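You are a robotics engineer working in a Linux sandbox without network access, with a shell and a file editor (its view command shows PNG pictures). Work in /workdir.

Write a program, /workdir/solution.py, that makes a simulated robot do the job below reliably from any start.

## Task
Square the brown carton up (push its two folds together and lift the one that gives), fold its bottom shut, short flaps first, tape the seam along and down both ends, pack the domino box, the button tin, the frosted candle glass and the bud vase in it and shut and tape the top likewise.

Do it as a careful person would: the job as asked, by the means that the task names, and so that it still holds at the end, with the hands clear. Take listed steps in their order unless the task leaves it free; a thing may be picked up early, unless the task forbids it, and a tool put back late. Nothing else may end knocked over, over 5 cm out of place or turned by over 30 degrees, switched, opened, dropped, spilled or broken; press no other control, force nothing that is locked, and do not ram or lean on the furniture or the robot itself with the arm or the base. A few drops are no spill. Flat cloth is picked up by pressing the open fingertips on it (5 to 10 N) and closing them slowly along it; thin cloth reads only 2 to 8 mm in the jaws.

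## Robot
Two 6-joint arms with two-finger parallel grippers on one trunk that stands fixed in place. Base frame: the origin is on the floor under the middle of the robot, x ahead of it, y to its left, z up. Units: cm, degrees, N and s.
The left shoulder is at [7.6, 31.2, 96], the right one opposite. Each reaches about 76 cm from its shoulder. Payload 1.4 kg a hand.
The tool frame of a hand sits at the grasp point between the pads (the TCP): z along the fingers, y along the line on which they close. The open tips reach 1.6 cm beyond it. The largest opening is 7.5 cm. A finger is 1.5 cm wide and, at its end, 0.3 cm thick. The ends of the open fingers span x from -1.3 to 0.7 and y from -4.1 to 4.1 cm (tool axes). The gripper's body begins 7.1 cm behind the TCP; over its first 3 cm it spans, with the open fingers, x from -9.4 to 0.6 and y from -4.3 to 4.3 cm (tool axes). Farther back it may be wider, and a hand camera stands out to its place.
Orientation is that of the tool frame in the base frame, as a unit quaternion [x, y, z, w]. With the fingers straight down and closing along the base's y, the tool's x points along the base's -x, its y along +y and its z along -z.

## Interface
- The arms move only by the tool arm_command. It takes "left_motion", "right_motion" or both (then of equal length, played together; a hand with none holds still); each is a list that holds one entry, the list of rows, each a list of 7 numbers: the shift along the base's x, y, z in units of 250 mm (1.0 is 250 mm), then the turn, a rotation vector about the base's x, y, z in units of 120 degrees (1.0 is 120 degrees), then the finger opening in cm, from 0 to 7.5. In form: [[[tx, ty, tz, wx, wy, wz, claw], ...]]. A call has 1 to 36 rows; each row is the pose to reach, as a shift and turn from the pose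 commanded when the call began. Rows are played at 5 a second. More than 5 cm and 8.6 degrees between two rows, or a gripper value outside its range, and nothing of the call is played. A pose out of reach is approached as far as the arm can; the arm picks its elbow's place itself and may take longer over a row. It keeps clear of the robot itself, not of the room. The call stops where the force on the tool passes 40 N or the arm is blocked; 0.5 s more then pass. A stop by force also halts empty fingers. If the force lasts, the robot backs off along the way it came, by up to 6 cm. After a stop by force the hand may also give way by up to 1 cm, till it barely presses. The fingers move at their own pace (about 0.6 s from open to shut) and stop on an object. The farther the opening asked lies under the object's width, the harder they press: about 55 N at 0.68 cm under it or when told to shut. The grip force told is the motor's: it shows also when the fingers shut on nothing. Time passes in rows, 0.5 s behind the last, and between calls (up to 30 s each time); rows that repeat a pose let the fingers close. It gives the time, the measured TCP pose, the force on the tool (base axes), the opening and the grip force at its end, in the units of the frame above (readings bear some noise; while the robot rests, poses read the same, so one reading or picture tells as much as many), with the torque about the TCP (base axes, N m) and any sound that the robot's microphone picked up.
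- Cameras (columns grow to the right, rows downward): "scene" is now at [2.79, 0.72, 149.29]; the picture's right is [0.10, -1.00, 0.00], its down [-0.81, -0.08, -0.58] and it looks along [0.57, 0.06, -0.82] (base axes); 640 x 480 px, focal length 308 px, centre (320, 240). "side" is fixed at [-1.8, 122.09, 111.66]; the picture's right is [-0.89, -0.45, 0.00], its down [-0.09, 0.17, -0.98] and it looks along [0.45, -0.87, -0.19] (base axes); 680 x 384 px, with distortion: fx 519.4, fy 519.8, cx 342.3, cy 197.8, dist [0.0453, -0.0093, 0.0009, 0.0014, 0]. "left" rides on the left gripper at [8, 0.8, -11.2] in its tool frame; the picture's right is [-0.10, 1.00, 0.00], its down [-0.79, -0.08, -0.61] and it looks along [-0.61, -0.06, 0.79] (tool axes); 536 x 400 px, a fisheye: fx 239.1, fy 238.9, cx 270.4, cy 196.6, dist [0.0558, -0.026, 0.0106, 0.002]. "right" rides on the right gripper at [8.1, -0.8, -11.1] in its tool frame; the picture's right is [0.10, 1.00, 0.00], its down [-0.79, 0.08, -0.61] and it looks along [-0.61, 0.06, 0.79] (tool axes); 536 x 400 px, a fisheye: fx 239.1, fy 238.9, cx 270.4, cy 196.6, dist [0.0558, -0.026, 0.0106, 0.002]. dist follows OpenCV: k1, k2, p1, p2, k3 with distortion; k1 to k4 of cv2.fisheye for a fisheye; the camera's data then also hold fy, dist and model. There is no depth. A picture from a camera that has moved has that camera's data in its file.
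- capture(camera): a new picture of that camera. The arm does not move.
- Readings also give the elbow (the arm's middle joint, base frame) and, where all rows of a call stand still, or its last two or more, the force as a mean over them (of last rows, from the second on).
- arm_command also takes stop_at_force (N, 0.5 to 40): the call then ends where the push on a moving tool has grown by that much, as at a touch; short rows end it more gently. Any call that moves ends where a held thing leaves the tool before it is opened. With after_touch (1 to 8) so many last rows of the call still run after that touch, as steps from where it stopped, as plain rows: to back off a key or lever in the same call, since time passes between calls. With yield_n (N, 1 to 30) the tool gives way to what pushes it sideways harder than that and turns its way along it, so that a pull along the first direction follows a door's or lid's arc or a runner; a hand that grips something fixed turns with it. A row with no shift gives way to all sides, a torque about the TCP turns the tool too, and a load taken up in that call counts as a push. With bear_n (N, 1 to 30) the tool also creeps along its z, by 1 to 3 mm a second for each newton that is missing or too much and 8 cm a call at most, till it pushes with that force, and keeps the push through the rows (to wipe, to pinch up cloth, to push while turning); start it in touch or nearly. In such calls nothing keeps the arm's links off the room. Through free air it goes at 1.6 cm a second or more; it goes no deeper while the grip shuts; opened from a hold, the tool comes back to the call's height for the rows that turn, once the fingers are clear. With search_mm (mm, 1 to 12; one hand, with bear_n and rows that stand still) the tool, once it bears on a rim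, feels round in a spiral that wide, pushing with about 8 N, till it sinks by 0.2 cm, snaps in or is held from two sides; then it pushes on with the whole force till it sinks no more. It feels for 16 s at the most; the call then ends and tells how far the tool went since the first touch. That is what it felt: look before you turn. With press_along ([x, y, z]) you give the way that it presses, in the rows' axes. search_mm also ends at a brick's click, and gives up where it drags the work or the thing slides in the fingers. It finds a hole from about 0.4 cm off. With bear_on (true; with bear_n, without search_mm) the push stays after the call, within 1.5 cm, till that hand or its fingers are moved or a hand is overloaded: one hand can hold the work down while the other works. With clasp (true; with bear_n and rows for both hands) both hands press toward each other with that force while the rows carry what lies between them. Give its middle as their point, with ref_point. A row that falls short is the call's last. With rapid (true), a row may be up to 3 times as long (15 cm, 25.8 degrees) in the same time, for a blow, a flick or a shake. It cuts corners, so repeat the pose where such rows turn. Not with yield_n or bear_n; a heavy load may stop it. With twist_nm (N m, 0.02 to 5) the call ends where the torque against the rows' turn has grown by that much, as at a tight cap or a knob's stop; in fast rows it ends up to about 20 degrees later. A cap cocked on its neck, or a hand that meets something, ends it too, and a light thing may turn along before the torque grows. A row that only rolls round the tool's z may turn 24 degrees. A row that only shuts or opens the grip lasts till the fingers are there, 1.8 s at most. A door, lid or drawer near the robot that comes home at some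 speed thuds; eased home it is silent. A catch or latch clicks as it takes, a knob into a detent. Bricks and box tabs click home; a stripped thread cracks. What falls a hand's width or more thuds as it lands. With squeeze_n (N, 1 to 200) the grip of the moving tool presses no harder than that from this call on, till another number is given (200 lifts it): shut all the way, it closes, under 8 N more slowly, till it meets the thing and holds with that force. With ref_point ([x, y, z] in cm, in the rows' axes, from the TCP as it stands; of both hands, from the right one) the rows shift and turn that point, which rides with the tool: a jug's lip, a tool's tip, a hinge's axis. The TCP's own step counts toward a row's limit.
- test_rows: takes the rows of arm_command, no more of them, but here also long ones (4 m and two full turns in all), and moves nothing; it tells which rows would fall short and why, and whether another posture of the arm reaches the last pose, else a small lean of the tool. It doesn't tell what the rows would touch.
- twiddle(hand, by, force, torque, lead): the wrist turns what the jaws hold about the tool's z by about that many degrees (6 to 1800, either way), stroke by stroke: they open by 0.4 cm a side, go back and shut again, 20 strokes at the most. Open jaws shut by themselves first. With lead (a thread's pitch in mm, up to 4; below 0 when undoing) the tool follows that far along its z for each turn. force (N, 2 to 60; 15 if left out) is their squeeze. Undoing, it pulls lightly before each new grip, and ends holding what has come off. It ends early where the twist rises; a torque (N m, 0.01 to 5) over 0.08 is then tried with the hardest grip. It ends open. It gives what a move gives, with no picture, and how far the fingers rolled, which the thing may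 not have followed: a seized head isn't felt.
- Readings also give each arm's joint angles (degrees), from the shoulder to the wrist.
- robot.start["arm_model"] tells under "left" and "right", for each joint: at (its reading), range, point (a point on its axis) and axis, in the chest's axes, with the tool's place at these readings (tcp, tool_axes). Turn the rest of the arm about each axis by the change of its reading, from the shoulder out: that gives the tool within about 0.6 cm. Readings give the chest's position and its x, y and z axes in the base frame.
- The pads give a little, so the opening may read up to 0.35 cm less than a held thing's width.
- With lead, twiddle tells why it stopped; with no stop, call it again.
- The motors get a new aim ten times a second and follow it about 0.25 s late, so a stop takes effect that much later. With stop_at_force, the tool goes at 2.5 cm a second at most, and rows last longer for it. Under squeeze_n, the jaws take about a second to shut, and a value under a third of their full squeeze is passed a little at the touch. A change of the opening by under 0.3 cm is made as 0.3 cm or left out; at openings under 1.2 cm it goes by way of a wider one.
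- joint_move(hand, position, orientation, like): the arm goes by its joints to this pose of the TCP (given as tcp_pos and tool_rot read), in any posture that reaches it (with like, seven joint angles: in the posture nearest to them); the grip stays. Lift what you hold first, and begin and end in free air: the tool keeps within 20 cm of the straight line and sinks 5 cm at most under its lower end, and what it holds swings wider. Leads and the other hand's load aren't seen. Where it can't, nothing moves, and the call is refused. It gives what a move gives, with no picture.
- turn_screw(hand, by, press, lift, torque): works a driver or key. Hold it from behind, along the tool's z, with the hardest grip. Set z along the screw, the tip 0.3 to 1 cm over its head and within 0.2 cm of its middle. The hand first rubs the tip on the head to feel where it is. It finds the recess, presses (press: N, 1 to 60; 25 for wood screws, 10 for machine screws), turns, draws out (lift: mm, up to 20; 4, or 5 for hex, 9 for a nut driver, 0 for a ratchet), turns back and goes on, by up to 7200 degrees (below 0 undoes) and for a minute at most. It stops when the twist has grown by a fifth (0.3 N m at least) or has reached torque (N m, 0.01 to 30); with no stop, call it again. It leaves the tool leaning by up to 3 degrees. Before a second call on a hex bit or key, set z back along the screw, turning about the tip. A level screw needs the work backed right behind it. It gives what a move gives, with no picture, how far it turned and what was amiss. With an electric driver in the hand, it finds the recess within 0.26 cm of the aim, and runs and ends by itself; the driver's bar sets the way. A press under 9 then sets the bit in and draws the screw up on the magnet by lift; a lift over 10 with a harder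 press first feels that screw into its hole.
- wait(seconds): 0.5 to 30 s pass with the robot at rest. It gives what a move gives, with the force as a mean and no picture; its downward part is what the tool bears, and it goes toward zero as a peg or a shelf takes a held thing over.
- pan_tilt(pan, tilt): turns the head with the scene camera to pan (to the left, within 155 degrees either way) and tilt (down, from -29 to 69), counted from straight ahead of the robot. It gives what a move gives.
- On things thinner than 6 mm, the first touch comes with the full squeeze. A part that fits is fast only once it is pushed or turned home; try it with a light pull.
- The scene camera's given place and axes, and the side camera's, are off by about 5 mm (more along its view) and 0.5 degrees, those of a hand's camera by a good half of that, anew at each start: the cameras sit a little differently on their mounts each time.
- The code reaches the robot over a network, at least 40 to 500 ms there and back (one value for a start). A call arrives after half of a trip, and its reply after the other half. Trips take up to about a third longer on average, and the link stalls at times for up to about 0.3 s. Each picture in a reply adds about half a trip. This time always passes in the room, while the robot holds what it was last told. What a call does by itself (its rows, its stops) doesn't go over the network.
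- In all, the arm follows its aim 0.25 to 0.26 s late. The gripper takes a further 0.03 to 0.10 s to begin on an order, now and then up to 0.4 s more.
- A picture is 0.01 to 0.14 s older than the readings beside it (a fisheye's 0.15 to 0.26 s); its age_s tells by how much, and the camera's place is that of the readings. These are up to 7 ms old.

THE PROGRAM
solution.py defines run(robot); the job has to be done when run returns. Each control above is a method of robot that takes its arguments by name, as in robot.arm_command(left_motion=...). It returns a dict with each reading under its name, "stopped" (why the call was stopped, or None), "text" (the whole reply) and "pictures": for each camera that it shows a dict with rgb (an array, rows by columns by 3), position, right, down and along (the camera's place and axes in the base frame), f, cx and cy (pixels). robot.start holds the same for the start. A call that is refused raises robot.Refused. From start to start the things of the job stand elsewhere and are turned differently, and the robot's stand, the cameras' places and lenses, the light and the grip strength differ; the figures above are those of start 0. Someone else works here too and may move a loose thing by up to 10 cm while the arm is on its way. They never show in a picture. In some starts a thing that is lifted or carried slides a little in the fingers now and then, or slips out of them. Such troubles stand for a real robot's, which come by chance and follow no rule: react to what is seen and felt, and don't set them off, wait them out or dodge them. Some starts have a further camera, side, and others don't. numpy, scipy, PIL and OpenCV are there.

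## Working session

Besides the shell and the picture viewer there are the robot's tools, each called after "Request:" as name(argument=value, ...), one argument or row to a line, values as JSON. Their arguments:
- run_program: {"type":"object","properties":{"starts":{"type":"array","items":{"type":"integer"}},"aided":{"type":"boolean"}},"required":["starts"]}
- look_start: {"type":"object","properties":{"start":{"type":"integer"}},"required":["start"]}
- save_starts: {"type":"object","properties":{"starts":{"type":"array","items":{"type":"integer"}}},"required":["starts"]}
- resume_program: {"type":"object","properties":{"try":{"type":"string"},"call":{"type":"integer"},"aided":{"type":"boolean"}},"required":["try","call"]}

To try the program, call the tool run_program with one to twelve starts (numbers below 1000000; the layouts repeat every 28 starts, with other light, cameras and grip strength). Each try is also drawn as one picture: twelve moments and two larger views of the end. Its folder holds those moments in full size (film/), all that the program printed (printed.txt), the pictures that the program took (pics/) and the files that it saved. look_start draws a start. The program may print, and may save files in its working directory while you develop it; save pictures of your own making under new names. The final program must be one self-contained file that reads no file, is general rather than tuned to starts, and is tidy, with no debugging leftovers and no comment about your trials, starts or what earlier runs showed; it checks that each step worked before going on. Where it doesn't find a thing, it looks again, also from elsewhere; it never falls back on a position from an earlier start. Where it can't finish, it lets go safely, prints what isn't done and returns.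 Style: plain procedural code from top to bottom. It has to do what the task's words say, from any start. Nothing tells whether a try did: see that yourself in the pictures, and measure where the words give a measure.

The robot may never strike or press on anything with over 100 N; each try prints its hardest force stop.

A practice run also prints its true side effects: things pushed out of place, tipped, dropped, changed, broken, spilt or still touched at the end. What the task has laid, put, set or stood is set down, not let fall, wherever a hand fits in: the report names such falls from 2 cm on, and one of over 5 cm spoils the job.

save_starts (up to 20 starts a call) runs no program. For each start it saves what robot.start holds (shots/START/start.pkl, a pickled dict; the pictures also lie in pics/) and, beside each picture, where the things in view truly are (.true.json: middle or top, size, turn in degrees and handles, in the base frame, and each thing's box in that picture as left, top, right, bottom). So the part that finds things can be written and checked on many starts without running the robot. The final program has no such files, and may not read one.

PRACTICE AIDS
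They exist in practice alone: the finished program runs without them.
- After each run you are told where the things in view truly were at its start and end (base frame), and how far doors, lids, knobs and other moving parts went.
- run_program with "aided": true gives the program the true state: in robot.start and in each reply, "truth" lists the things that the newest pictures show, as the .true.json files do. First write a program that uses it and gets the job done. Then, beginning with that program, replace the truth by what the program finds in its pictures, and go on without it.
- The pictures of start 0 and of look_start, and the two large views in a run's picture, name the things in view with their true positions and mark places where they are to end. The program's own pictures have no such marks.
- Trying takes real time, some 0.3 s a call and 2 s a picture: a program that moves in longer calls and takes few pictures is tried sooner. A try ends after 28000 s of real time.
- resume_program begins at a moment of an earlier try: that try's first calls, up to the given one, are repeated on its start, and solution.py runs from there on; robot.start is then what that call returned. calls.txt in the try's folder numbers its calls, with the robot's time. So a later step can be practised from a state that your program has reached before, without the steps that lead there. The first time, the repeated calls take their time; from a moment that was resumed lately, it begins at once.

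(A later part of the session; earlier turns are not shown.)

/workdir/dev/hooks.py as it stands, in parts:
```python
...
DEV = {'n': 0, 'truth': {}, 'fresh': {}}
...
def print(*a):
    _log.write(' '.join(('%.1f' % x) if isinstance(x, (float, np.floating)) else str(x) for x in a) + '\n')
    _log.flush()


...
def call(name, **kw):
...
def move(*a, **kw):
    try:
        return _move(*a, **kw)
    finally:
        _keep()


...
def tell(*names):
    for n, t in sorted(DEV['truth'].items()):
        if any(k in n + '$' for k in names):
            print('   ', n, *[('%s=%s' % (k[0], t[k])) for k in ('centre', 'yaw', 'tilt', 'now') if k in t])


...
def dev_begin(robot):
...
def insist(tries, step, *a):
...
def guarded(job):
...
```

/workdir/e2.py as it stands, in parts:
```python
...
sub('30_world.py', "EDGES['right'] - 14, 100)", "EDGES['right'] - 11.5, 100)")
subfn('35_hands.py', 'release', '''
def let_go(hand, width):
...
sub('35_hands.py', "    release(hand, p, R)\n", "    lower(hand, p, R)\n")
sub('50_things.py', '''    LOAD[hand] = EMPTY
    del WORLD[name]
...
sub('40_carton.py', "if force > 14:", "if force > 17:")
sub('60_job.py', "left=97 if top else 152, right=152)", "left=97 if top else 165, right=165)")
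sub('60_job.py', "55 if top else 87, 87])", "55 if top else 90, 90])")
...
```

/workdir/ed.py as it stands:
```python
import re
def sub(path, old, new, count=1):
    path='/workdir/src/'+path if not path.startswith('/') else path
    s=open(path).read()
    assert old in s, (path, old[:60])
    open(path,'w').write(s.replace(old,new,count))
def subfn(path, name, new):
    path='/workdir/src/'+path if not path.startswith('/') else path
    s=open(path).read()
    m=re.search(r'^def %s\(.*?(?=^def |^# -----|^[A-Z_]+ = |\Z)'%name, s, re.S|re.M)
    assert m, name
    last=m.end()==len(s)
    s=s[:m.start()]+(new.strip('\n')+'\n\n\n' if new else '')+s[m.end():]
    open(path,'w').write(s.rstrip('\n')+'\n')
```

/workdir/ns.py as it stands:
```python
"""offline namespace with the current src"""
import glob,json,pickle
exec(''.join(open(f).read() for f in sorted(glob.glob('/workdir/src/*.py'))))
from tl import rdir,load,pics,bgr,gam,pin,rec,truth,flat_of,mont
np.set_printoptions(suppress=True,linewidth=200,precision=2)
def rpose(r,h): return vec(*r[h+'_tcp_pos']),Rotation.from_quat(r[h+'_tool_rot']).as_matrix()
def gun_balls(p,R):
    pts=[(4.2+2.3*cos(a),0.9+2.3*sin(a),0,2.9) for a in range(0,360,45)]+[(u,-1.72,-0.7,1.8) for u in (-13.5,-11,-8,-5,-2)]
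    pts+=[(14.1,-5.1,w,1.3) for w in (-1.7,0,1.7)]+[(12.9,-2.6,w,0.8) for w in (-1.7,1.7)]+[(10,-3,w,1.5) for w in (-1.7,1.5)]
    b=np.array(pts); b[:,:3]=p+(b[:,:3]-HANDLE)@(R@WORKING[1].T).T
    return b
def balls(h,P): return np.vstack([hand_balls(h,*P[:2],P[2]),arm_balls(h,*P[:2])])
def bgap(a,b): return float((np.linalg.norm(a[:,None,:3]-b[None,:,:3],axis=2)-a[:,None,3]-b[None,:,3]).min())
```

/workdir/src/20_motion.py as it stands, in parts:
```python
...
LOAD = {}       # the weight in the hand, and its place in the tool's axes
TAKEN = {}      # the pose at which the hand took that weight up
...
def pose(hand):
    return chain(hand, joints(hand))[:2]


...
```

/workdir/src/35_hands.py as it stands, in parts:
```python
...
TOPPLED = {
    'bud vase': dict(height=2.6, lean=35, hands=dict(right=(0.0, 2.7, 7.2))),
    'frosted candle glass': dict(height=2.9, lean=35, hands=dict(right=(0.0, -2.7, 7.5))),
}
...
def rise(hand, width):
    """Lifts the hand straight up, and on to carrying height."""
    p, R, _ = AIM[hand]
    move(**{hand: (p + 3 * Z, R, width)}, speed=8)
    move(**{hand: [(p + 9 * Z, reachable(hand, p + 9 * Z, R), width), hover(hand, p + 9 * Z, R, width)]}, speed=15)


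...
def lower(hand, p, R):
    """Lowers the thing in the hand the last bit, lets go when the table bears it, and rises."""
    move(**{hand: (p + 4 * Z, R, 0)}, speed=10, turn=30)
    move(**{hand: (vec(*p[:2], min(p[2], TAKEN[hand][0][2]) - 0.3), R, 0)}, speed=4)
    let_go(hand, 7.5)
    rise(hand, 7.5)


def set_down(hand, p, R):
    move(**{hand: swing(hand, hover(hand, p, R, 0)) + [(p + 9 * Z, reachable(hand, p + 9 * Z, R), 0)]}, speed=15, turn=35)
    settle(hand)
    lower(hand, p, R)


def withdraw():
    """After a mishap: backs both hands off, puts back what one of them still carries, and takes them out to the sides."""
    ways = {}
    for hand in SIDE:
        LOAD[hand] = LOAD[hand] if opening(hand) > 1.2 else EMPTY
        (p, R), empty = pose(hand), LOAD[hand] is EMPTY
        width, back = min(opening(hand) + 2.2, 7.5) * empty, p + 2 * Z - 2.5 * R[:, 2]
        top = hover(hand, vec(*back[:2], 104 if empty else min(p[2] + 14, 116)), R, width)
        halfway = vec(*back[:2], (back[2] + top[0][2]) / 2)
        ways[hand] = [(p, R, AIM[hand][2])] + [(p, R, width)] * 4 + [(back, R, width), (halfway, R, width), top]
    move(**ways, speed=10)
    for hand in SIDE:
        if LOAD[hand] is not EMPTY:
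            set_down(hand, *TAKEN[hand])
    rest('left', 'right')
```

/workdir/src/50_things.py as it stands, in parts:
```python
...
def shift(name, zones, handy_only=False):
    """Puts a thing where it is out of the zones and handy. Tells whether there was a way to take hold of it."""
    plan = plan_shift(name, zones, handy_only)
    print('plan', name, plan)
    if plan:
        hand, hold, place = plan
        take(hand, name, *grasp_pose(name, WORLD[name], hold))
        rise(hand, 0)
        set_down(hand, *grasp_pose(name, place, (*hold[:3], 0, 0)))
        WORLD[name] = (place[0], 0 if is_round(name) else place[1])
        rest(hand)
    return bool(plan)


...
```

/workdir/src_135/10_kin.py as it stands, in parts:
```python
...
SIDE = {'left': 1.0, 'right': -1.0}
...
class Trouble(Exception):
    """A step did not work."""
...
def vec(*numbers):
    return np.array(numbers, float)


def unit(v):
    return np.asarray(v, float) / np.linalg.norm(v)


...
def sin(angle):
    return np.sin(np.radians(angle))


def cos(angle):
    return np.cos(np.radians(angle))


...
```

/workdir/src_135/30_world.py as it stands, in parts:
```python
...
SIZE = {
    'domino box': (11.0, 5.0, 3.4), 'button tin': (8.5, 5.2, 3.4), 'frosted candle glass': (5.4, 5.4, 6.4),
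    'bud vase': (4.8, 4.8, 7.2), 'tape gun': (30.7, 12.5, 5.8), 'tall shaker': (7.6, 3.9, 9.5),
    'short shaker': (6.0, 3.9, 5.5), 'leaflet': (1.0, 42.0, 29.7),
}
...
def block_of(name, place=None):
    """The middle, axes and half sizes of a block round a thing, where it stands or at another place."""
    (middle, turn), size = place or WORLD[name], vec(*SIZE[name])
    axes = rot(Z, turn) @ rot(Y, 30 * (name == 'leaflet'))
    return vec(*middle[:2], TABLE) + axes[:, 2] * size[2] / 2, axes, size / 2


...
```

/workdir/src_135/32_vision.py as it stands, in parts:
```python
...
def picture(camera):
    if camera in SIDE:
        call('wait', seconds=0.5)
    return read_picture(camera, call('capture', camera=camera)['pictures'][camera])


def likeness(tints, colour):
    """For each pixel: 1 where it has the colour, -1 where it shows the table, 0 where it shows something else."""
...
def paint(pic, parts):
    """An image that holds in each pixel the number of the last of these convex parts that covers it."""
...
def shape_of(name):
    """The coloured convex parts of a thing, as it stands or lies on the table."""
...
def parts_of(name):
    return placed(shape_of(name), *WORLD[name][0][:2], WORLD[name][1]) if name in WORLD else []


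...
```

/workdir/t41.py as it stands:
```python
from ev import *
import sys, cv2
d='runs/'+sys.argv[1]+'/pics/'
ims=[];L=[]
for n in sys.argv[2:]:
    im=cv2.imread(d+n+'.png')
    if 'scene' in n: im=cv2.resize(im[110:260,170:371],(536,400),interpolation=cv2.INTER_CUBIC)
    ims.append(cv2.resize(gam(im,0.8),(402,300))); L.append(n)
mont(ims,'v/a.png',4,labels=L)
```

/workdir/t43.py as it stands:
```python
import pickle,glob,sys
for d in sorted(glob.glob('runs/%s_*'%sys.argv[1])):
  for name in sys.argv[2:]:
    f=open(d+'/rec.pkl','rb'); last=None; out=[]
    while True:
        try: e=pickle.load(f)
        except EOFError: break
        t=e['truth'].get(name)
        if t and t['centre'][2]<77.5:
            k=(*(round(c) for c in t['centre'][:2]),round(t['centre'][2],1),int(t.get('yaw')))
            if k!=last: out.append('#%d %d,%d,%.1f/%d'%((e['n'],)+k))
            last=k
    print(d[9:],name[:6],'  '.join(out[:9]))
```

```bash
cd /workdir && sed -n 1,330p src/32_vision.py; python t43.py 137 'domino box' | tail -3 | cut -c1-250
```

```text
# ---------------------------------------------------------------- seeing

# Redness and blueness against the table's green, the least and the most brightness, and the spread of the hue.
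COLOURS = {
    'card': (0.415, -0.12, -2.0, 1.2, 0.05), 'red': (1.1, 0.0, -1.5, 1.0, 0.15), 'blue': (-0.1, 0.55, -1.5, 0.8, 0.2),
    'orange': (0.65, -0.52, -1.2, 0.8, 0.13), 'grey': (0.19, 0.17, -0.45, 1.0, 0.04), 'beige': (0.21, 0.07, -0.2, 0.7, 0.04),
    'white': (0.24, 0.12, 0.55, 2.0, 0.08), 'shaded grey': (0.16, 0.05, -1.0, 0.6, 0.15),
}
GREEN = {}      # the table's colour in each camera


def project(pic, points):
    """The pixels at which a picture shows these points."""
    x, y, z = np.moveaxis((points - pic['position']) @ pic['axes'], -1, 0)
    if pic.get('model') == 'fisheye':
        r = np.hypot(x, y) + 1e-9
        a = np.minimum(np.arctan2(r, z), 1.6)
        scale = a * np.polyval([*pic['dist'][3::-1], 1], a * a) / r
    else:
        scale = 1 / np.maximum(z, 1e-3)
    return np.stack([pic['cx'] + pic['f'] * x * scale, pic['cy'] + pic['f'] * y * scale], -1)


def righted(pic, flaws):
    """A picture with the place and axes that its camera truly has, given these flaws."""
    position, axes = pic['as read']
    if pic['camera'] in SIDE:
        (p, R), (q, Q) = (chain(pic['camera'], pic['joints'], known)[:2] for known in (FLAWLESS, flaws))
        position, axes = q + Q @ R.T @ (position - p), Q @ R.T @ axes
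    return dict(pic, position=position + axes @ flaws[9:12], axes=axes @ turned(flaws[12:]))


def read_picture(camera, pic):
    """Adds to a picture each pixel's redness, blueness and brightness against the table's."""
    logs = np.log(cv2.GaussianBlur(pic['rgb'].astype(np.float32), (0, 0), 0.7) + 4)
    red, green, blue = np.moveaxis(logs, -1, 0)
    table = (red - green < -0.08) & (np.abs(blue - green + 0.15) < 0.2) & (green > 3.5)
    if table.sum() > 4000 or camera not in GREEN:
        GREEN[camera] = np.median(logs[table], axis=0) if table.any() else np.log(vec(76, 92, 79))
    red, green, blue = np.moveaxis(logs - GREEN[camera].astype(np.float32), -1, 0)
    pic = dict(pic, tints=np.dstack([red - green, blue - green, (red + green + blue) / 3, np.ones_like(red)]),
               cx=pic['cx'] - 0.5, cy=pic['cy'] - 0.5, camera=camera, joints=joints(camera) if camera in SIDE else None)
    pic['as read'] = vec(*pic['position']), np.column_stack([pic['right'], pic['down'], pic['along']])
    return righted(pic, FLAWS[camera])


def picture(camera):
    if camera in SIDE:
        call('wait', seconds=0.5)
    return read_picture(camera, call('capture', camera=camera)['pictures'][camera])


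def likeness(tints, colour):
    """For each pixel: 1 where it has the colour, -1 where it shows the table, 0 where it shows something else."""
    u, v, dim, bright, spread = COLOURS[colour]
    redness, blueness, light, free = np.moveaxis(tints, -1, 0)
    part = (redness * u + blueness * v) / (u * u + v * v)
    astray = np.hypot(redness - np.clip(part, -0.3, 1.35) * u, blueness - np.clip(part, -0.3, 1.35) * v)
    fits = np.clip(2 - astray / np.maximum(spread * part, 0.06), 0, 1) * np.where(part < 0.5, light < 0.4, (light > dim) & (light < bright))
    return np.clip(4 * part - 2, -1, 1) * fits * free


def sample(image, pixels):
    return cv2.remap(image.astype(np.float32), pixels.astype(np.float32), None, cv2.INTER_LINEAR)


def from_above(pic, image, level, step=1.0):
    """The image laid on a level over the table, with the place of each of its cells."""
    places = np.stack([*np.mgrid[14:100:step, -78:64:step], np.full(np.mgrid[14:100:step, -78:64:step][0].shape, level)], -1)
    return sample(image, project(pic, places)), places


def zoomed(pic, points, margin, size):
    """The part of a picture that shows these points and a margin around them, enlarged to a given size."""
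    pixels = project(pic, np.vstack([points + margin * way for way in (X, -X, Y, -Y)]))
    low, high = np.maximum(pixels.min(0), -50), np.minimum(pixels.max(0), 700)
    scale = size / max((high - low).max(), 10)
    shape = np.maximum((high - low) * scale, 4).astype(int)
    tints = cv2.warpAffine(pic['tints'], np.column_stack([np.eye(2), -low]) * scale, tuple(shape.tolist()))
    return dict(pic, tints=tints, f=pic['f'] * scale, cx=(pic['cx'] - low[0]) * scale, cy=(pic['cy'] - low[1]) * scale)


def paint(pic, parts):
    """An image that holds in each pixel the number of the last of these convex parts that covers it."""
    labels = np.zeros(pic['tints'].shape[:2], np.uint8)
    for number, points in enumerate(parts, 1):
        hull = cv2.convexHull(np.clip(project(pic, points) * 16, -1e6, 1e6).astype(np.int32))
        cv2.fillConvexPoly(labels, hull, number, shift=4)
    return labels


def climb(worth, start, steps, rounds=4):
    """Changes numbers by ever smaller steps for as long as their worth grows."""
    best, value = np.array(start, float), worth(start)
    for level in range(rounds):
        for _ in range(8):
            before = value
            for change in np.diag(steps)[np.nonzero(steps)] / 2 ** level:
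                for trial in (best + change, best - change):
                    new = worth(trial)
                    if new > value:
                        best, value = trial, new
                        break
            if value == before:
                break
    return best, value


def brick(size, middle):
    return np.array(list(itertools.product((-0.5, 0.5), repeat=3))) * size + middle


def rounded(*rings, middle=(0, 0)):
    """Points on level rings (radius, height)."""
    return np.array([(middle[0] + r * cos(a), middle[1] + r * sin(a), z) for r, z in rings for a in range(0, 360, 20)])


def shape_of(name):
    """The coloured convex parts of a thing, as it stands or lies on the table."""
    length, width, height = SIZE[name]
    if name == 'tape gun':
        return [('red', brick((12.6, 2.0, 3.6), (-9.0, -1.75, 2.9))), ('orange', rounded((5.3, 0.6), (5.3, 5.4), middle=(3.5, 0.8))),
                ('red', rounded((3.4, 5.6), middle=(3.5, 0.8)))]
    if name == 'leaflet':
        return [('white', brick((0, width, height), (0, 0, height / 2)) @ rot(Y, 30).T)]
    if 'shaker' in name:
        return [('beige', np.vstack([rounded((1.6, 0.3), (2.2, height - 0.4), middle=(end * (length / 2 - 1.7), 0)) for end in (1, -1)]))]
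    if name in ('domino box', 'button tin'):
        return [('red' if name == 'domino box' else 'blue', brick(SIZE[name], (0, 0, height / 2)))]
    if name == 'bud vase':
        parts = [('orange', rounded((1.7, 0), (2.4, 1.5), (2.4, 3.0), (1.3, 5.0))), ('orange', rounded((1.2, 5.0), (1.4, 7.1)))]
    else:
        parts = [('grey', rounded((2.2, 0.6), (2.75, 6.6)))]
    return parts if is_round(name) else [(colour, points @ rot(Y, 90).T + vec(-length, 0, height) / 2) for colour, points in parts]


def placed(shape, x, y, turn):
    return [points @ rot(Z, turn).T + vec(x, y, TABLE) for _, points in shape]


def parts_of(name):
    return placed(shape_of(name), *WORLD[name][0][:2], WORLD[name][1]) if name in WORLD else []


def spill(like, inside):
    """How much of a colour shows just outside an outline."""
    rim = ndimage.binary_dilation(inside, iterations=8) & ~ndimage.binary_dilation(inside, iterations=3)
    return np.maximum(like, 0)[rim].sum() / max(rim.sum(), 1)


def fit_thing(pic, name, place, reach=4.0):
    """Fits a thing's outline near a place. Gives how well it shows there (1 at best), and its place."""
    shape = shape_of(name)
    start = vec(*place[0][:2], place[1])
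    view = zoomed(pic, np.vstack(placed(shape, *start)), reach, 150)
    maps = [likeness(view['tints'], 'shaded grey' if colour == 'grey' and pic['camera'] in SIDE else colour) for colour, _ in shape]

    def worth(numbers):
        labels = paint(view, placed(shape, *numbers))
        return sum(like[labels == number].sum() for number, like in enumerate(maps, 1))
    steps = vec(1.6, 1.6, 0 if is_round(name) else 12)
    best, value = climb(worth, start, steps, 5)
    inside = paint(view, placed(shape, *best)) > 0
    area = max(view['tints'][inside, 3].sum(), 0.6 * inside.sum(), 200)
    return value / area - spill(np.max(maps, axis=0), inside), (best[:2], best[2])


def find_thing(pic, name):
    """Tries the likeliest spots on the table for a thing. Gives how well it shows at the best one, and its place."""
    colour, points = shape_of(name)[name == 'tape gun']
    middle = points.mean(0)
    like, places = from_above(pic, likeness(pic['tints'], colour), TABLE + middle[2])
    blur = min(SIZE[name][1] / 3, 8)
    blobs = ndimage.gaussian_filter(np.maximum(like, 0), blur) - ndimage.gaussian_filter(np.maximum(like, 0), 2 * blur)
    peaks = (blobs == ndimage.maximum_filter(blobs, 5)) & (inside_table(np.moveaxis(places, -1, 0)) > -1)
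    turns = [0] if is_round(name) or name == 'leaflet' else range(0, 360 if name == 'tape gun' or has_toppled(name) else 180, 45)
    found = [fit_thing(pic, name, WORLD[name])] if name in WORLD else []
    if not found or found[0][0] < 0.65:
        for spot in places[peaks][np.argsort(-blobs[peaks])[:3]]:
            found += [fit_thing(pic, name, (spot - rot(Z, turn) @ middle, turn), reach=6) for turn in turns]
    return max(found, key=lambda one: one[0], default=(0, None))


def find_either_way(pic, name):
    """Finds a thing that may stand or lie on its side, which only a picture from close by can tell."""
    shows, place = find_thing(pic, name)
    length, width, height = size = SIZE[name]
    SIZE[name] = (height, width, length) if name in TOPPLED else (length, height, width)
    other = find_thing(pic, name)
    print('either', name, size, 10 * shows, 10 * other[0])
    if other[0] > max(shows + 0.12, 0.55):
        return other
    SIZE[name] = size
    return shows, place


def claim(pic, parts):
    """Marks the pixels of something that has been found, so that they count for nothing else."""
    pic['tints'][ndimage.binary_dilation(paint(pic, parts) > 0), 3] = 0


def find_edges(pic):
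    green, places = from_above(pic, np.hypot(pic['tints'][..., 0], pic['tints'][..., 1]) < 0.1, TABLE, 0.5)
    top = places[ndimage.binary_opening(green > 0.5, iterations=2)]
    if len(top) < 4000:
        raise Trouble('the table is not to be seen')
    EDGES.update(near=np.percentile(top[:, 0], 0.3), right=np.percentile(top[:, 1], 0.2), left=np.percentile(top[:, 1], 99.8))


def carton_panels(numbers):
    """The corners of the carton's walls and flaps, and its middle, for x, y, turn, shear and four flap angles."""
    x, y, turn, shear, *flaps = numbers
    across, along = 7.67 * vec(cos(shear), sin(shear), 0), 11.17 * Y
    panels = []
    for middle, half, height, angle in zip((across, -across, along, -along), (along, along, across, across), (5.1, 5.1, 4.7, 4.7), flaps):
        out = unit(np.cross(half, Z))
        out *= np.sign(out @ middle)
        middle, narrow = middle + 0.17 * out, half - 0.2 * unit(half)
        low, high = middle - height * Z, middle + height * Z
        rim = high + 7.5 * (cos(angle) * Z - sin(angle) * out)
        foot = low - 7.5 * (out if CARTON['shut'] else Z)
        panels += [(low - half, low + half, high + half, high - half), (high - narrow, high + narrow, rim + narrow, rim - narrow),
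                   (low - narrow, low + narrow, foot + narrow, foot - narrow)]
    panels = np.array(panels) @ (rot(Z, turn) @ CARTON['stance']).T
    mid = vec(x, y, TABLE - panels[..., 2].min())
    return panels + mid, mid


def carton_numbers():
    return vec(*CARTON['mid'][:2], CARTON['turn'], CARTON['shear'], *CARTON['flaps'])


def fit_carton(pic, start):
    """Fits the carton's outline and the edges between its panels.

    Gives how much of the picture that explains, how well it shows (1 at best), and its numbers."""
    view = zoomed(pic, carton_panels(start)[0].reshape(-1, 3), 6, 260)
    card, tape = likeness(view['tints'], 'card'), likeness(view['tints'], 'orange')
    like = np.where(tape > 0, np.maximum(tape, card), card)
    behind = paint(view, parts_of('leaflet')) > 0
    like[behind] -= np.maximum(likeness(view['tints'], 'white'), 0)[behind] + 0.2 * (like[behind] <= 0)
    weight, light = np.maximum(card, 0), np.clip(view['tints'][..., 2], -0.3, 0.7)
    layers = [(like - 6 * weight * light ** 2).ravel(), weight.ravel(), (weight * light).ravel()]

    def labels(numbers):
        panels = carton_panels(numbers)[0]
        middles = panels.mean(1)
        return paint(view, panels[np.argsort(middles[:, 2] - np.linalg.norm(middles - pic['position'], axis=1))])

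    def worth(numbers):
        each = labels(numbers).ravel()
        gain, area, total = (np.bincount(each, layer, 13)[1:] for layer in layers)
        unlikely = 5 * np.abs((numbers - start)[3:]).sum() + 50 * np.maximum(numbers[4:] - 98, 0).sum()
        return gain.sum() + 6 * (total ** 2 / (area + 1e-3)).sum() - unlikely
    locked = abs(CARTON['shear']) > 80 or CARTON['shut'] or max(CARTON['flaps'][2:]) > 70
    best = climb(worth, start, vec(2, 2, 6, 0, 0, 0, 0, 0), 2)[0]
    best, value = climb(worth, best, vec(1, 1, 3, 0 if locked else 6, *[12 * CARTON['stance'][2, 2]] * 4), 5)
    inside = labels(best) > 0
    shows = like[inside].sum() / max(np.abs(like[inside]).sum(), 0.7 * inside.sum(), 200) - 2 * spill(like * ~behind, inside)
    return value * (pic['f'] / view['f']) ** 2, shows, best


def keep_carton(numbers):
    panels, mid = carton_panels(numbers)
    CARTON.update(mid=mid, turn=numbers[2], shear=numbers[3], flaps=list(numbers[4:]))
    corners = (panels.reshape(-1, 3) - mid) @ rot(Z, numbers[2])
    WORLD['carton'] = (mid + rot(Z, numbers[2]) @ (corners.max(0) + corners.min(0)) / 2, numbers[2])
    SIZE['carton'] = tuple(np.ptp(corners, axis=0))
    return mid, rot(Z, numbers[2])


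def expect(**changes):
    """Notes what the next step is to make of the carton."""
    GUESSES.append(dict(GUESSES[-1] if GUESSES else CARTON, **changes))


def see_carton():
    """Looks whether the carton is as it was or as expected, if need be farther around. Gives its middle and its axes."""
    pic, guesses, fits = picture('scene'), GUESSES + [dict(CARTON)], []
    for off in sorted(itertools.product((0, -7, 7), (0, -7, 7), (0, -25, 25)), key=np.count_nonzero):
        for guess in guesses:
            CARTON.update(guess)
            fits.append((*fit_carton(pic, carton_numbers() + vec(*off, 0, 0, 0, 0, 0)), guess))
        _, shows, numbers, guess = max(fits, key=lambda fit: fit[0])
        if shows > 0.85:
            break
    if shows < 0.65:
        CARTON.update(guesses[-1])
        raise Trouble('the carton is not to be made out')
    CARTON.update(guess)
    GUESSES.clear()
    return keep_carton(numbers)


def find_flat(pic):
    """Finds the flat carton. Its bottom flaps are those that leave the short wall on the left in the upper layer."""
    like, places = from_above(pic, likeness(pic['tints'], 'card'), TABLE + 0.7, 0.5)
    patches = ndimage.label(ndimage.binary_opening(like > 0.3, iterations=3) & (inside_table(np.moveaxis(places, -1, 0)) > -2)
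                            & (places[..., 0] < EDGES['near'] + 60))[0]
    if not patches.any():
        return False
    middle, size, turn = cv2.minAreaRect(places[patches == np.bincount(patches.ravel())[1:].argmax() + 1][:, :2].astype(np.float32))
    CARTON.update(stance=LYING, shut=False, shear=-FLAT, flaps=[0, 0, 0, 0])
    _, shows, best = fit_carton(pic, vec(*middle, wrap(turn + 90 * (size[0] > size[1]), 180), -FLAT, 0, 0, 0, 0))
    mid, A = keep_carton(best)
    spots = mid + 0.3 * Z + np.arange(-11, 11.1, 0.5)[:, None, None] * A[:, 0] + np.arange(-6, 6.01, 0.1)[:, None] * A[:, 1]
    light = sample(pic['tints'][..., 2], project(pic, spots)).mean(0)
    groove = (light[:-14] + light[14:]) / 2 - light[7:-7]
    if groove[:40].max() > groove[-40:].max():
        keep_carton(best + vec(0, 0, wrap(best[2] + 180) - best[2], 0, 0, 0, 0, 0))
    print('flat', shows, groove[:40].max() * 100, groove[-40:].max() * 100)
    if shows < 0.7:
        CARTON.clear()
    return bool(CARTON)


def look(camera='scene', only=SIZE):
    """Finds all that stands on the table, or only some of it. Gives the names of the things that show well."""
    pic, shown = picture(camera), set()
    if not PLACES and camera == 'scene':
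        find_edges(pic)
    for name in ('leaflet', 'carton', 'tape gun', 'tall shaker', 'short shaker', *2 * ('bud vase', 'button tin', 'domino box',
                                                                                      'frosted candle glass')):
        if name == 'carton':
            if CARTON or find_flat(pic):
                claim(pic, carton_panels(carton_numbers())[0])
                shown.add(name)
        elif name not in only:
start251 domino #0 73,36,75.7/21  #133 62,35,75.9/6  #134 62,35,75.7/6  #444 48,-7,77.0/-92  #446 48,-7,76.4/-93  #466 47,-7,76.4/-93  #467 47,-7,76.4/-92  #517 47,-7,76.4/-93  #529 48,-7,76.4/-93
start279 domino #0 73,36,75.7/21  #128 73,36,75.7/20  #133 62,36,76.1/5  #134 61,36,75.7/5  #455 62,36,75.7/7
start76 domino #0 57,28,75.7/-8  #415 57,28,75.7/-9  #420 46,-8,77.0/-93  #422 47,-8,76.4/-98  #423 46,-7,76.4/-97  #439 45,-7,76.4/-99  #440 45,-7,76.3/-96  #442 46,-7,76.3/-93  #443 46,-7,76.3/-91
```

```bash
cd /workdir && cat > e_tmp.py <<'E'
from ed import *
sub('32_vision.py','''def picture(camera):
    if camera in SIDE:
        call('wait', seconds=0.5)
''','''def picture(camera):
    """Takes a picture; with a hand's camera, once the arm has stopped swaying."""
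    for _ in range(6 * (camera in SIDE)):
        before = pose(camera)[0]
        call('wait', seconds=0.5)
        if np.linalg.norm(pose(camera)[0] - before) < 0.4:
            break
''')
sub('35_hands.py','''def withdraw():''','''def lift(hand, name):
    """Lifts the thing in the hand. A box that is then seen to hang down from the fingers is laid back, low end first."""
    (p, R), (colour, _) = TAKEN[hand], shape_of(name)[0]
    rise(hand, 0)
    if name in TOPPLED:
        return
    pic, (q, Q) = picture(hand), pose(hand)
    inside = paint(pic, [q + (parts_of(name)[0] - p) @ R @ Q.T]) > 0
    print('lifted', name, 100 * (likeness(pic['tints'], colour) > 0)[inside].mean(), inside.sum(), (likeness(pic['tints'], colour) > 0).sum())
    if (likeness(pic['tints'], colour) > 0)[inside].sum() < 0.3 * inside.sum():
        back, length = unit((R @ (LOAD[hand][1] - Z + 0.3 * X)) * vec(1, 1, 0)), SIZE[name][0] - 2
        arc = [p + length * ((1 - cos(angle)) * back + sin(angle) * Z) for angle in (85, 70, 50, 30)]
        move(**{hand: [(spot, R, 0) for spot in [arc[0] + 4 * Z] + arc]}, speed=8)
        lower(hand, p, R)
        raise Trouble(f'the {name} has swung down in the fingers')


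def withdraw():''')
sub('50_things.py','''        rise(hand, 0)
        set_down(''','''        lift(hand, name)
        set_down(''')
sub('60_job.py','''        rise(hand, 0)
        put_in''','''        lift(hand, name)
        put_in''')
E
python e_tmp.py; cat dev/m11.py; sed -n 1,200p dev/hooks.py | grep -n -A40 'def guarded' | head -70
```

```text
DEV['last'] = 11
run = guarded(run)
```

```bash
cd /workdir && cat > e_tmp.py <<'E'
from ed import *
subfn('35_hands.py','lift','''def lift(hand, name):
    """Lifts the thing in the hand. A box that is then seen to hang down from the fingers is laid back, low end first."""
    (p, R), (middle, axes, half) = TAKEN[hand], block_of(name)
    rise(hand, 0)
    if name in TOPPLED:
        return
    pic, (q, Q) = picture(hand), pose(hand)
    inside = paint(pic, [q + (parts_of(name)[0] - p) @ R @ Q.T]) > 0
    coloured = likeness(pic['tints'], shape_of(name)[0][0]) > 0
    print('lifted', name, 100 * coloured[inside].mean(), inside.sum(), coloured.sum())
    if coloured[inside].sum() < 0.3 * inside.sum():
        back = axes[:, 0] * np.sign((middle - p - 1.5 * R[:, 2]) @ axes[:, 0])
        arc = [p + (2 * half[0] - 2) * ((1 - cos(angle)) * back + sin(angle) * Z) for angle in (85, 70, 50, 30)]
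        move(**{hand: [(spot, R, 0) for spot in [arc[0] + 4 * Z] + arc]}, speed=8); tell(name)
        lower(hand, p, R)
        raise Trouble(f'the {name} has swung down in the fingers')
''')
E
python e_tmp.py; grep -n "last" dev/hooks.py; cat > dev/m17.py <<'E'


DEV['last'] = 18
run = guarded(run)
E
python build.py dev/m17.py 137_start279 428
```

```text
193:    if STEP['at'] > DEV.get('last', 99):
```

Request:
resume_program(
  try="137_start279",
  call=428,
  aided=true,
)

```text
start 279: the program ran to its end; ended at 1031 s after 81 calls; force stops 0; side effects: none; picture: runs/138_start279/film.png
truly, at the start (base frame, cm): brown carton middle [44.4, 3.3, 74.2], turned -58.0 degrees; domino box middle [73.3, 36.3, 75.7], turned 21.0 degrees; brown carton inside top [40.6, 1.0, 81.8], turned -58.0 degrees; button tin middle [66.5, 18.6, 75.7], turned 119.0 degrees; frosted candle glass middle [69.2, -3.7, 77.2], turned 108.0 degrees; bud vase middle [57.2, -27.2, 77.6], turned -42.0 degrees; tall shaker middle [41.5, 26.0, 78.7], turned -81.0 degrees; brown carton front bottom flap middle [36.8, -1.4, 74.2], turned to 0.0 degrees (shut 90.0, open 0.0); brown carton back bottom flap middle [44.7, -14.1, 75.1], turned to 0.0 degrees (shut 90.0, open 0.0); brown carton left bottom flap middle [35.3, 1.8, 74.8], turned to 0.0 degrees (shut 90.0, open 0.0); brown carton left wall middle [42.5, 6.3, 74.8], turned to 2.0 degrees (shut 90.0, open 0.0); brown carton back wall middle [52.2, -9.4, 75.1], turned to 178.0 degrees (shut 90.0, open 0.0); brown carton left top flap middle [49.8, 10.8, 74.8], turned to 0.0 degrees (shut 90.0, open 0.0); brown carton front top flap middle [51.9, 8.0, 74.2], turned to 0.0 degrees (shut 90.0, open 0.0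); short shaker middle [37.5, 40.0, 76.7], turned -101.0 degrees; brown carton back top flap middle [59.8, -4.8, 75.1], turned to 0.0 degrees (shut 90.0, open 0.0)
truly, at the end (base frame, cm): brown carton middle [43.0, -19.2, 89.5], turned 106.0 degrees; domino box middle [54.8, -4.9, 75.7], turned -75.0 degrees; brown carton inside top [38.7, -20.4, 81.9], turned 106.0 degrees; button tin middle [57.4, 48.0, 75.7], turned -161.0 degrees; frosted candle glass middle [68.0, -16.2, 77.2], turned 105.0 degrees; bud vase middle [68.2, -33.4, 77.6], turned 7.0 degrees; brown carton left bottom flap middle [40.4, -27.3, 81.9], turned to 89.9 degrees (shut 90.0, open 0.0); brown carton front bottom flap middle [38.1, -20.5, 85.7], turned to 90.1 degrees (shut 90.0, open 0.0); short shaker middle [37.5, 40.0, 76.7], turned -101.0 degrees; brown carton left wall middle [45.9, -29.8, 81.8], turned to 88.4 degrees (shut 90.0, open 0.0); red tape gun middle [43.1, -43.9, 76.9], turned 36.0 degrees; tall shaker middle [41.5, 26.0, 78.7], turned -81.0 degrees; brown carton back bottom flap middle [38.0, -20.1, 78.0], turned to 90.2 degrees (shut 90.0, open 0.0); brown carton front top flap middle [51.6, -16.8, 89.6], turned to -0.5 degrees (shut 90.0, open 0.0); brown carton left top flap middle [54.1, -27.6, 81.8], turned to -1.3 degrees (shut 90.0, open 0.0); brown carton right bottom flap middle [36.5, -13.1, 81.8], turned to 89.9 degrees (shut 90.0, open 0.0)
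truly, parts that move: brown carton front bottom flap turns from 90 (shut) to 0 (open) degrees: 0 at the start, -5.7 to 90.3 on the way, 90.1 at the end; brown carton back bottom flap turns from 90 (shut) to 0 (open) degrees: 0 at the start, -8.5 to 90.3 on the way, 90.2 at the end; brown carton left bottom flap turns from 90 (shut) to 0 (open) degrees: 0 at the start, 0 to 170.3 on the way, 89.9 at the end; brown carton left wall turns from 90 (shut) to 0 (open) degrees: 2 at the start, 2 to 126.7 on the way, 88.4 at the end; brown carton back wall turns from 90 (shut) to 0 (open) degrees: 178 at the start, 53.3 to 178 on the way, 91.6 at the end; brown carton left top flap turns from 90 (shut) to 0 (open) degrees: 0 at the start, -5.5 to 1.2 on the way, -1.3 at the end; brown carton front top flap turns from 90 (shut) to 0 (open) degrees: 0 at the start, -0.9 to 3.8 on the way, -0.5 at the end; brown carton back top flap turns from 90 (shut) to 0 (open) degrees: 0 at the start, -0.2 to 3 on the way, 0.5 at the end
pack t=855: a flap was missed
pack t=872: a flap was missed
pack t=889: a flap was missed
pack t=906: a flap was missed
pack t=924: a flap was missed
pack t=942: a flap was missed
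pack t=960: a flap was missed
pack t=986: a flap was missed
pack t=1023: a flap was missed
GAVE UP pack
SystemError: stop
```

```bash
cd /workdir && sed -n 14,50p runs/138_start279/log.txt | cut -c1-200; ls runs/138_start279/pics | grep png | head -12 | tr '\n' ' '; cat > t47.py <<'E'
from ev import *
import sys
for e in rec(sys.argv[1]):
    if int(sys.argv[3])<=e['n']<=int(sys.argv[4]) and sys.argv[2] in e['fresh']:
        t=e['truth'][sys.argv[2]]; print(e['n'],e['r'].get('left_tcp_pos'),t['centre'],t.get('yaw'),t.get('tilt'))
E
./py t47.py 138_start279 'domino box' 437 446
```

```text
#436 wait 
#437 capture left
hand sees domino box 7.2 [-0.2 -0.1  0. ] 0.8 [-0.1 -0.1 -0.1]
#438 t=810 | L [62.8 36.1 76.3] e[ 0. -0.  0.] r[ 0. -0.  0.] F[-0. -0.  0.] g7.50  
#439 t=812 | L [62.9 36.1 76.1] e[ 0.1 -0.  -0.2] r[ 0. -0.  0.] F[-1. -0.  1.] g4.90  
width domino box 49.0
    domino box c=[61.4, 35.9, 75.7] y=6.0 t=0
#440 t=814 | L [62.8 36.1 79. ] e[ 0.  -0.  -0.3] r[0. 0. 0.] F[-0. -0.  1.] g4.90  
#441 t=816 | L [ 53.7  35.1 100.9] e[-0.2 -0.1 -0.1] r[0. 0. 0.] F[ 0. -0.  0.] g4.90  
#442 wait 
#443 capture left
lifted domino box 37.8 22670 9924
#444 t=822 | L [44.3 -8.2 95. ] e[-0.3  0.2 -0.9] r[ 1.  1. -0.] F[-0.  0.  2.] g4.90  
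     wall 88.5 bot - 90 90 90 top -0 1 -2 1 [35.1 -7.  79.2] 0.4
    domino box c=[45.8, -8.7, 89.6] y=-125.0 t=73
#445 t=825 | L [47.8 -9.2 85. ] e[ 0.7 -0.8  3.4] r[-2. -3. -0.] F[ 3. -2. -8.] g4.90  
     wall 88.5 bot 90 90 90 - top -1 -0 -1 1 [31.4 -6.2 82.9] 4.1
    domino box c=[49.4, -10.1, 80.2] y=-138.0 t=78
#446 t=827 | L [ 47.9 -12.1  84.2] e[ 0.8 -3.7  7.3] r[-9. -4. -2.] F[  7.  -4. -16.] g4.90  
     wall 88.5 bot 90 90 90 - top -1 -0 -1 1 [31.4 -6.5 82.9] 1.4
    domino box c=[49.4, -11.9, 80.1] y=-116.0 t=61
#447 t=829 | L [48.5 -9.2 83.6] e[ 0.2 -0.8  1.4] r[-2. -1. -1.] F[ 1.  0. -3.] g4.90  
     wall 88.5 bot 90 90 90 - top 0 -0 -1 1 [32.5 -6.3 82.9] 0.0
    domino box c=[49.9, -7.9, 79.5] y=-104.0 t=47
#448 t=831 | L [ 49.7 -11.2  80.9] e[ 1.4 -2.8  4. ] r[-6. -4. -2.] F[ 1.  1. -6.] g4.90  
     wall 88.5 bot 90 90 90 - top 0 -0 -1 1 [32.5 -6.2 82.3] 7.1
    domino box c=[51.0, -8.7, 78.1] y=-98.0 t=27
#449 t=833 | L [49.5 -8.7 82.7] e[-0.  -0.2  0.4] r[-1. -0. -1.] F[ 0.  0. -1.] g4.90  
     wall 88.4 bot 90 90 90 - top 0 -0 -1 1 [32.  -6.1 82.4] 10.8
    domino box c=[50.5, -5.8, 80.0] y=-95.0 t=19
#450 t=835 | L [50.  -9.2 79. ] e[ 0.5 -0.8  2.2] r[-2. -1. -0.] F[ 2. -1. -5.] g4.90  
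     wall 88.4 bot 90 90 90 - top 1 -0 -1 1 [31.3 -5.7 81.8] -90.0
    domino box c=[51.0, -6.1, 76.9] y=-93.0 t=16
#451 t=836 | L [49.2 -8.5 79. ] e[-0.3 -0.1  0.2] r[-0.  1. -1.] F[ 1. -0. -1.] g4.90  
#452 t=837 | L [49.4 -8.6 79.3] e[-0.1 -0.1  0.6] r[-0.  0. -0.] F[ 1. -0. -2.] g5.80  
#453 t=841 | L [44.7 -8.4 96.4] e[ 0.2 -0.1  0.5] r[-1. -1.  1.] F[-0. -0. -1.] g5.80  
     wall 88.4 bot 90 - 90 90 top -0 0 -1 1 [29.8 -5.8 81.8] -90.0
478_scene.png 479_scene.png 480_scene.png 483_left.png 487_left.png 493_left.png 506_scene.png 507_scene.png 513_scene.png 519_scene.png 525_scene.png 531_scene.png 437 [63.68, 36.06, 80.22] [61.4, 35.8, 75.7] 5.0 0
438 [63.51, 36.02, 76.54] [61.4, 35.8, 75.7] 5.0 0
439 [63.56, 36.01, 76.28] [61.4, 35.9, 75.7] 6.0 0
440 [63.45, 36.0, 79.19] [61.2, 35.9, 78.4] 6.0 1
441 [54.31, 35.08, 101.11] [54.9, 35.3, 95.8] 2.0 74
442 [54.13, 35.06, 101.08] [54.7, 35.2, 95.8] 2.0 74
443 [54.13, 35.06, 101.08] [54.7, 35.2, 95.8] 2.0 74
444 [44.72, -8.9, 95.25] [45.8, -8.7, 89.6] -125.0 73
445 [48.23, -9.85, 85.26] [49.4, -10.1, 80.2] -138.0 78
446 [48.31, -12.76, 84.49] [49.4, -11.9, 80.1] -116.0 61
```

```bash
cd /workdir && ./py t41.py 138_start279 487_left 493_left
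```

```text
(no output)
```

View /workdir/v/a.png

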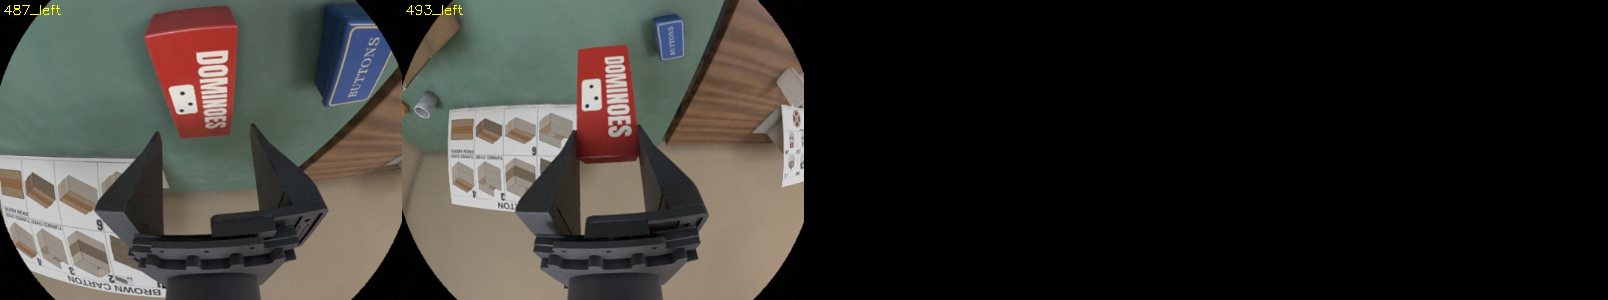

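```bash
cd /workdir && cat > e_tmp.py <<'E'
from ed import *
subfn('35_hands.py','lift','''def lift(hand, name):
    """Lifts the thing in the hand. A box that then looks much smaller hangs from the fingers, and is laid back low end first."""
    if name in TOPPLED:
        return rise(hand, 0)
    (p, R), (middle, axes, half), pic = TAKEN[hand], block_of(name), picture(hand)
    inside = ndimage.binary_dilation(paint(pic, parts_of(name)) > 0, iterations=15)
    rise(hand, 0)
    before, after = ((likeness(one['tints'], shape_of(name)[0][0])[inside] > 0).sum() for one in (pic, picture(hand)))
    print('lifted', name, before, after, 100 * after / before)
    if after < 0.75 * before:
        back = axes[:, 0] * np.sign((middle - p - 1.5 * R[:, 2]) @ axes[:, 0])
        arc = [p + (2 * half[0] - 2) * ((1 - cos(angle)) * back + sin(angle) * Z) for angle in (85, 70, 50, 30)]
        move(**{hand: [(spot, R, 0) for spot in [arc[0] + 4 * Z] + arc]}, speed=8); tell(name)
        lower(hand, p, R)
        raise Trouble(f'the {name} has swung down in the fingers')
''')
E
python e_tmp.py; python build.py dev/m17.py 137_start279 428
```

```text
(no output)
```

Request:
resume_program(
  try="137_start279",
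  call=428,
  aided=true,
)

```text
start 279: the program ran to its end; ended at 877 s after 48 calls; force stops 0; side effects: none; picture: runs/139_start279/film.png
truly, at the start (base frame, cm): brown carton middle [44.4, 3.3, 74.2], turned -58.0 degrees; domino box middle [73.3, 36.3, 75.7], turned 21.0 degrees; brown carton inside top [40.6, 1.0, 81.8], turned -58.0 degrees; button tin middle [66.5, 18.6, 75.7], turned 119.0 degrees; frosted candle glass middle [69.2, -3.7, 77.2], turned 108.0 degrees; bud vase middle [57.2, -27.2, 77.6], turned -42.0 degrees; tall shaker middle [41.5, 26.0, 78.7], turned -81.0 degrees; brown carton front bottom flap middle [36.8, -1.4, 74.2], turned to 0.0 degrees (shut 90.0, open 0.0); brown carton back bottom flap middle [44.7, -14.1, 75.1], turned to 0.0 degrees (shut 90.0, open 0.0); brown carton left bottom flap middle [35.3, 1.8, 74.8], turned to 0.0 degrees (shut 90.0, open 0.0); brown carton left wall middle [42.5, 6.3, 74.8], turned to 2.0 degrees (shut 90.0, open 0.0); brown carton back wall middle [52.2, -9.4, 75.1], turned to 178.0 degrees (shut 90.0, open 0.0); brown carton left top flap middle [49.8, 10.8, 74.8], turned to 0.0 degrees (shut 90.0, open 0.0); brown carton front top flap middle [51.9, 8.0, 74.2], turned to 0.0 degrees (shut 90.0, open 0.0); short shaker middle [37.5, 40.0, 76.7], turned -101.0 degrees; brown carton back top flap middle [59.8, -4.8, 75.1], turned to 0.0 degrees (shut 90.0, open 0.0)
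truly, at the end (base frame, cm): brown carton middle [36.4, -4.1, 79.2], turned 88.0 degrees; domino box middle [48.2, -6.4, 76.4], turned -92.0 degrees; brown carton inside top [44.1, -4.4, 74.8], turned 88.0 degrees; button tin middle [40.9, -5.6, 76.3], turned 90.0 degrees; frosted candle glass middle [68.0, -16.2, 77.2], turned 105.0 degrees; bud vase middle [68.2, -33.4, 77.6], turned 7.0 degrees; short shaker middle [37.5, 40.0, 76.7], turned -101.0 degrees; red tape gun middle [43.1, -43.9, 76.9], turned 36.0 degrees; tall shaker middle [41.5, 26.0, 78.7], turned -81.0 degrees; brown carton left top flap middle [43.7, -15.4, 87.7], turned to -1.5 degrees (shut 90.0, open 0.0); brown carton left wall middle [43.7, -15.3, 79.2], turned to 88.5 degrees (shut 90.0, open 0.0); brown carton right top flap middle [44.4, 6.9, 87.7], turned to 1.2 degrees (shut 90.0, open 0.0); brown carton front top flap middle [36.4, -4.1, 88.1], turned to -0.2 degrees (shut 90.0, open 0.0)
truly, parts that move: brown carton front bottom flap turns from 90 (shut) to 0 (open) degrees: 0 at the start, 0 to 90.2 on the way, 90.2 at the end; brown carton back bottom flap turns from 90 (shut) to 0 (open) degrees: 0 at the start, 0 to 90.3 on the way, 90.2 at the end; brown carton left bottom flap turns from 90 (shut) to 0 (open) degrees: 0 at the start, 0 to 90 on the way, 89.9 at the end; brown carton left wall turns from 90 (shut) to 0 (open) degrees: 2 at the start, 2 to 88.5 on the way, 88.5 at the end; brown carton back wall turns from 90 (shut) to 0 (open) degrees: 178 at the start, 91.5 to 178 on the way, 91.5 at the end; brown carton left top flap turns from 90 (shut) to 0 (open) degrees: 0 at the start, -1.5 to 0 on the way, -1.5 at the end; brown carton front top flap turns from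 90 (shut) to 0 (open) degrees: 0 at the start, -0.2 to 0 on the way, -0.2 at the end; brown carton back top flap turns from 90 (shut) to 0 (open) degrees: 0 at the start, 0 to 1.1 on the way, 0.8 at the end
SystemError: stop
```

```bash
cd /workdir && grep -E 'lifted|Trouble|MARK' runs/139_start279/log.txt; ./py t47.py 139_start279 'domino box' 439 456
```

```text
MARK 17 pack domino box 428 t=798
lifted domino box 20033 20208 100.9
MARK 17 pack domino box 451 t=837
MARK 18 pack button tin 452 t=837
lifted button tin 17117 17077 99.8
MARK 18 pack button tin 475 t=876
439 [63.53, 36.04, 76.22] [61.4, 35.9, 75.7] 6.0 0
440 [63.53, 36.04, 76.22] [61.4, 35.9, 75.7] 6.0 0
441 [63.4, 36.03, 79.16] [61.2, 35.9, 78.4] 6.0 1
442 [54.64, 35.11, 101.27] [52.5, 34.9, 100.6] 6.0 0
443 [54.35, 35.07, 101.24] [52.2, 34.9, 100.6] 6.0 1
444 [54.35, 35.07, 101.24] [52.2, 34.9, 100.6] 6.0 1
445 [44.72, -9.1, 95.76] [44.8, -6.4, 94.7] -91.0 12
446 [47.5, -9.08, 81.99] [47.6, -6.3, 81.1] -91.0 12
447 [47.77, -9.42, 77.85] [47.8, -6.6, 77.0] -92.0 13
448 [47.76, -9.41, 77.9] [47.8, -6.6, 76.9] -92.0 13
449 [47.58, -9.23, 77.81] [47.9, -6.5, 76.4] -94.0 3
450 [45.37, -9.19, 96.62] [47.6, -6.3, 76.4] -94.0 3
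451 [30.25, 42.46, 106.26] [47.6, -6.3, 76.4] -94.0 3
451 [30.25, 42.46, 106.26] [47.6, -6.3, 76.4] -94.0 3
452 [30.25, 42.46, 106.26] [47.6, -6.3, 76.4] -94.0 3
452 [30.25, 42.46, 106.26] [47.6, -6.3, 76.4] -94.0 3
453 [30.25, 42.46, 106.26] [47.6, -6.3, 76.4] -94.0 3
454 [30.25, 42.46, 106.26] [47.6, -6.3, 76.4] -94.0 3
455 [59.61, 49.45, 81.07] [47.6, -6.3, 76.4] -94.0 3
456 [59.62, 49.46, 81.05] [47.6, -6.3, 76.4] -94.0 3
```

```bash
cd /workdir && sed -n 180,235p dev/hooks.py; cat > dev/h1.py <<'E'


def job(robot):
    dev_begin(robot)
    global rise, likeness
    r0, l0, n = rise, likeness, []
    def once(hand, w):
        global rise
        rise = r0
    def first(t, c):
        global likeness
        likeness = l0
        return np.ones(t.shape[:2])
    rise, likeness = once, first
    insist(1, lift, 'left', 'domino box')
    insist(5, pack, 'domino box')


run = guarded(job)
E
python build.py dev/h1.py 137_start279 440
```

```text
    M = carton_panels(carton_numbers())[0].mean(1)
    Q = M[np.linalg.norm(P[:, None] - M, axis=2).argmin(1)]
    p, q = (P - P.mean(0))[:, :2], (Q - Q.mean(0))[:, :2]
    return (Q - P).mean(0), np.degrees(np.arctan2((p[:, 0] * q[:, 1] - p[:, 1] * q[:, 0]).sum(), (p * q).sum())), 'max', np.linalg.norm(Q - P, axis=1).max()


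_insist = insist


def insist(tries, step, *a):
    STEP['at'] += 1
    if STEP['at'] <= STEP['done']:
        return True
    if STEP['at'] > DEV.get('last', 99):
        raise SystemError('stop')
    def logged(*a):
        mark('%d %s %s' % (STEP['at'], step.__name__, a[0] if a and isinstance(a[0], str) else ''))
        try:
            return step(*a)
        except Trouble as t:
            _print('%s t=%.0f: %s' % (step.__name__, LINK['reply']['time'], str(t)[:70]))
            print('IN', ' '.join('%s:%d' % (f.name, f.lineno) for f in traceback.extract_tb(t.__traceback__)[1:-2]))
            raise
    ok = _insist(tries, logged, *a)
    if ok:
        STEP['done'] = STEP['at']
    else:
        _print('GAVE UP', step.__name__)
    return ok


def guarded(job):
    def run(robot):
        try:
            job(robot)
        except Exception:
            print(traceback.format_exc())
            _print(traceback.format_exc().split('\n')[-2][-150:])
        finally:
            print('END', DEV['n'], 't=%.0f' % LINK['reply']['time'])
    return run


def felt(hand, at=(0, 0, 1.3)):
    """The force with which a point of the tool pushes, from how far the joints stand off their aim."""
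    p, R = pose(hand)
    q = joints_for(hand, p, R)[0]
    _, _, points, axes = chain(hand, q)
    torque = STIFFNESS * np.radians(joints_for(hand, *AIM[hand][:2])[0] - q)
    trust = vec(1, 1, 1, 4, 6, 6)
    return np.linalg.lstsq(np.cross(axes, (p + R @ at - points) / 100) * trust[:, None], torque * trust, rcond=None)[0]
```

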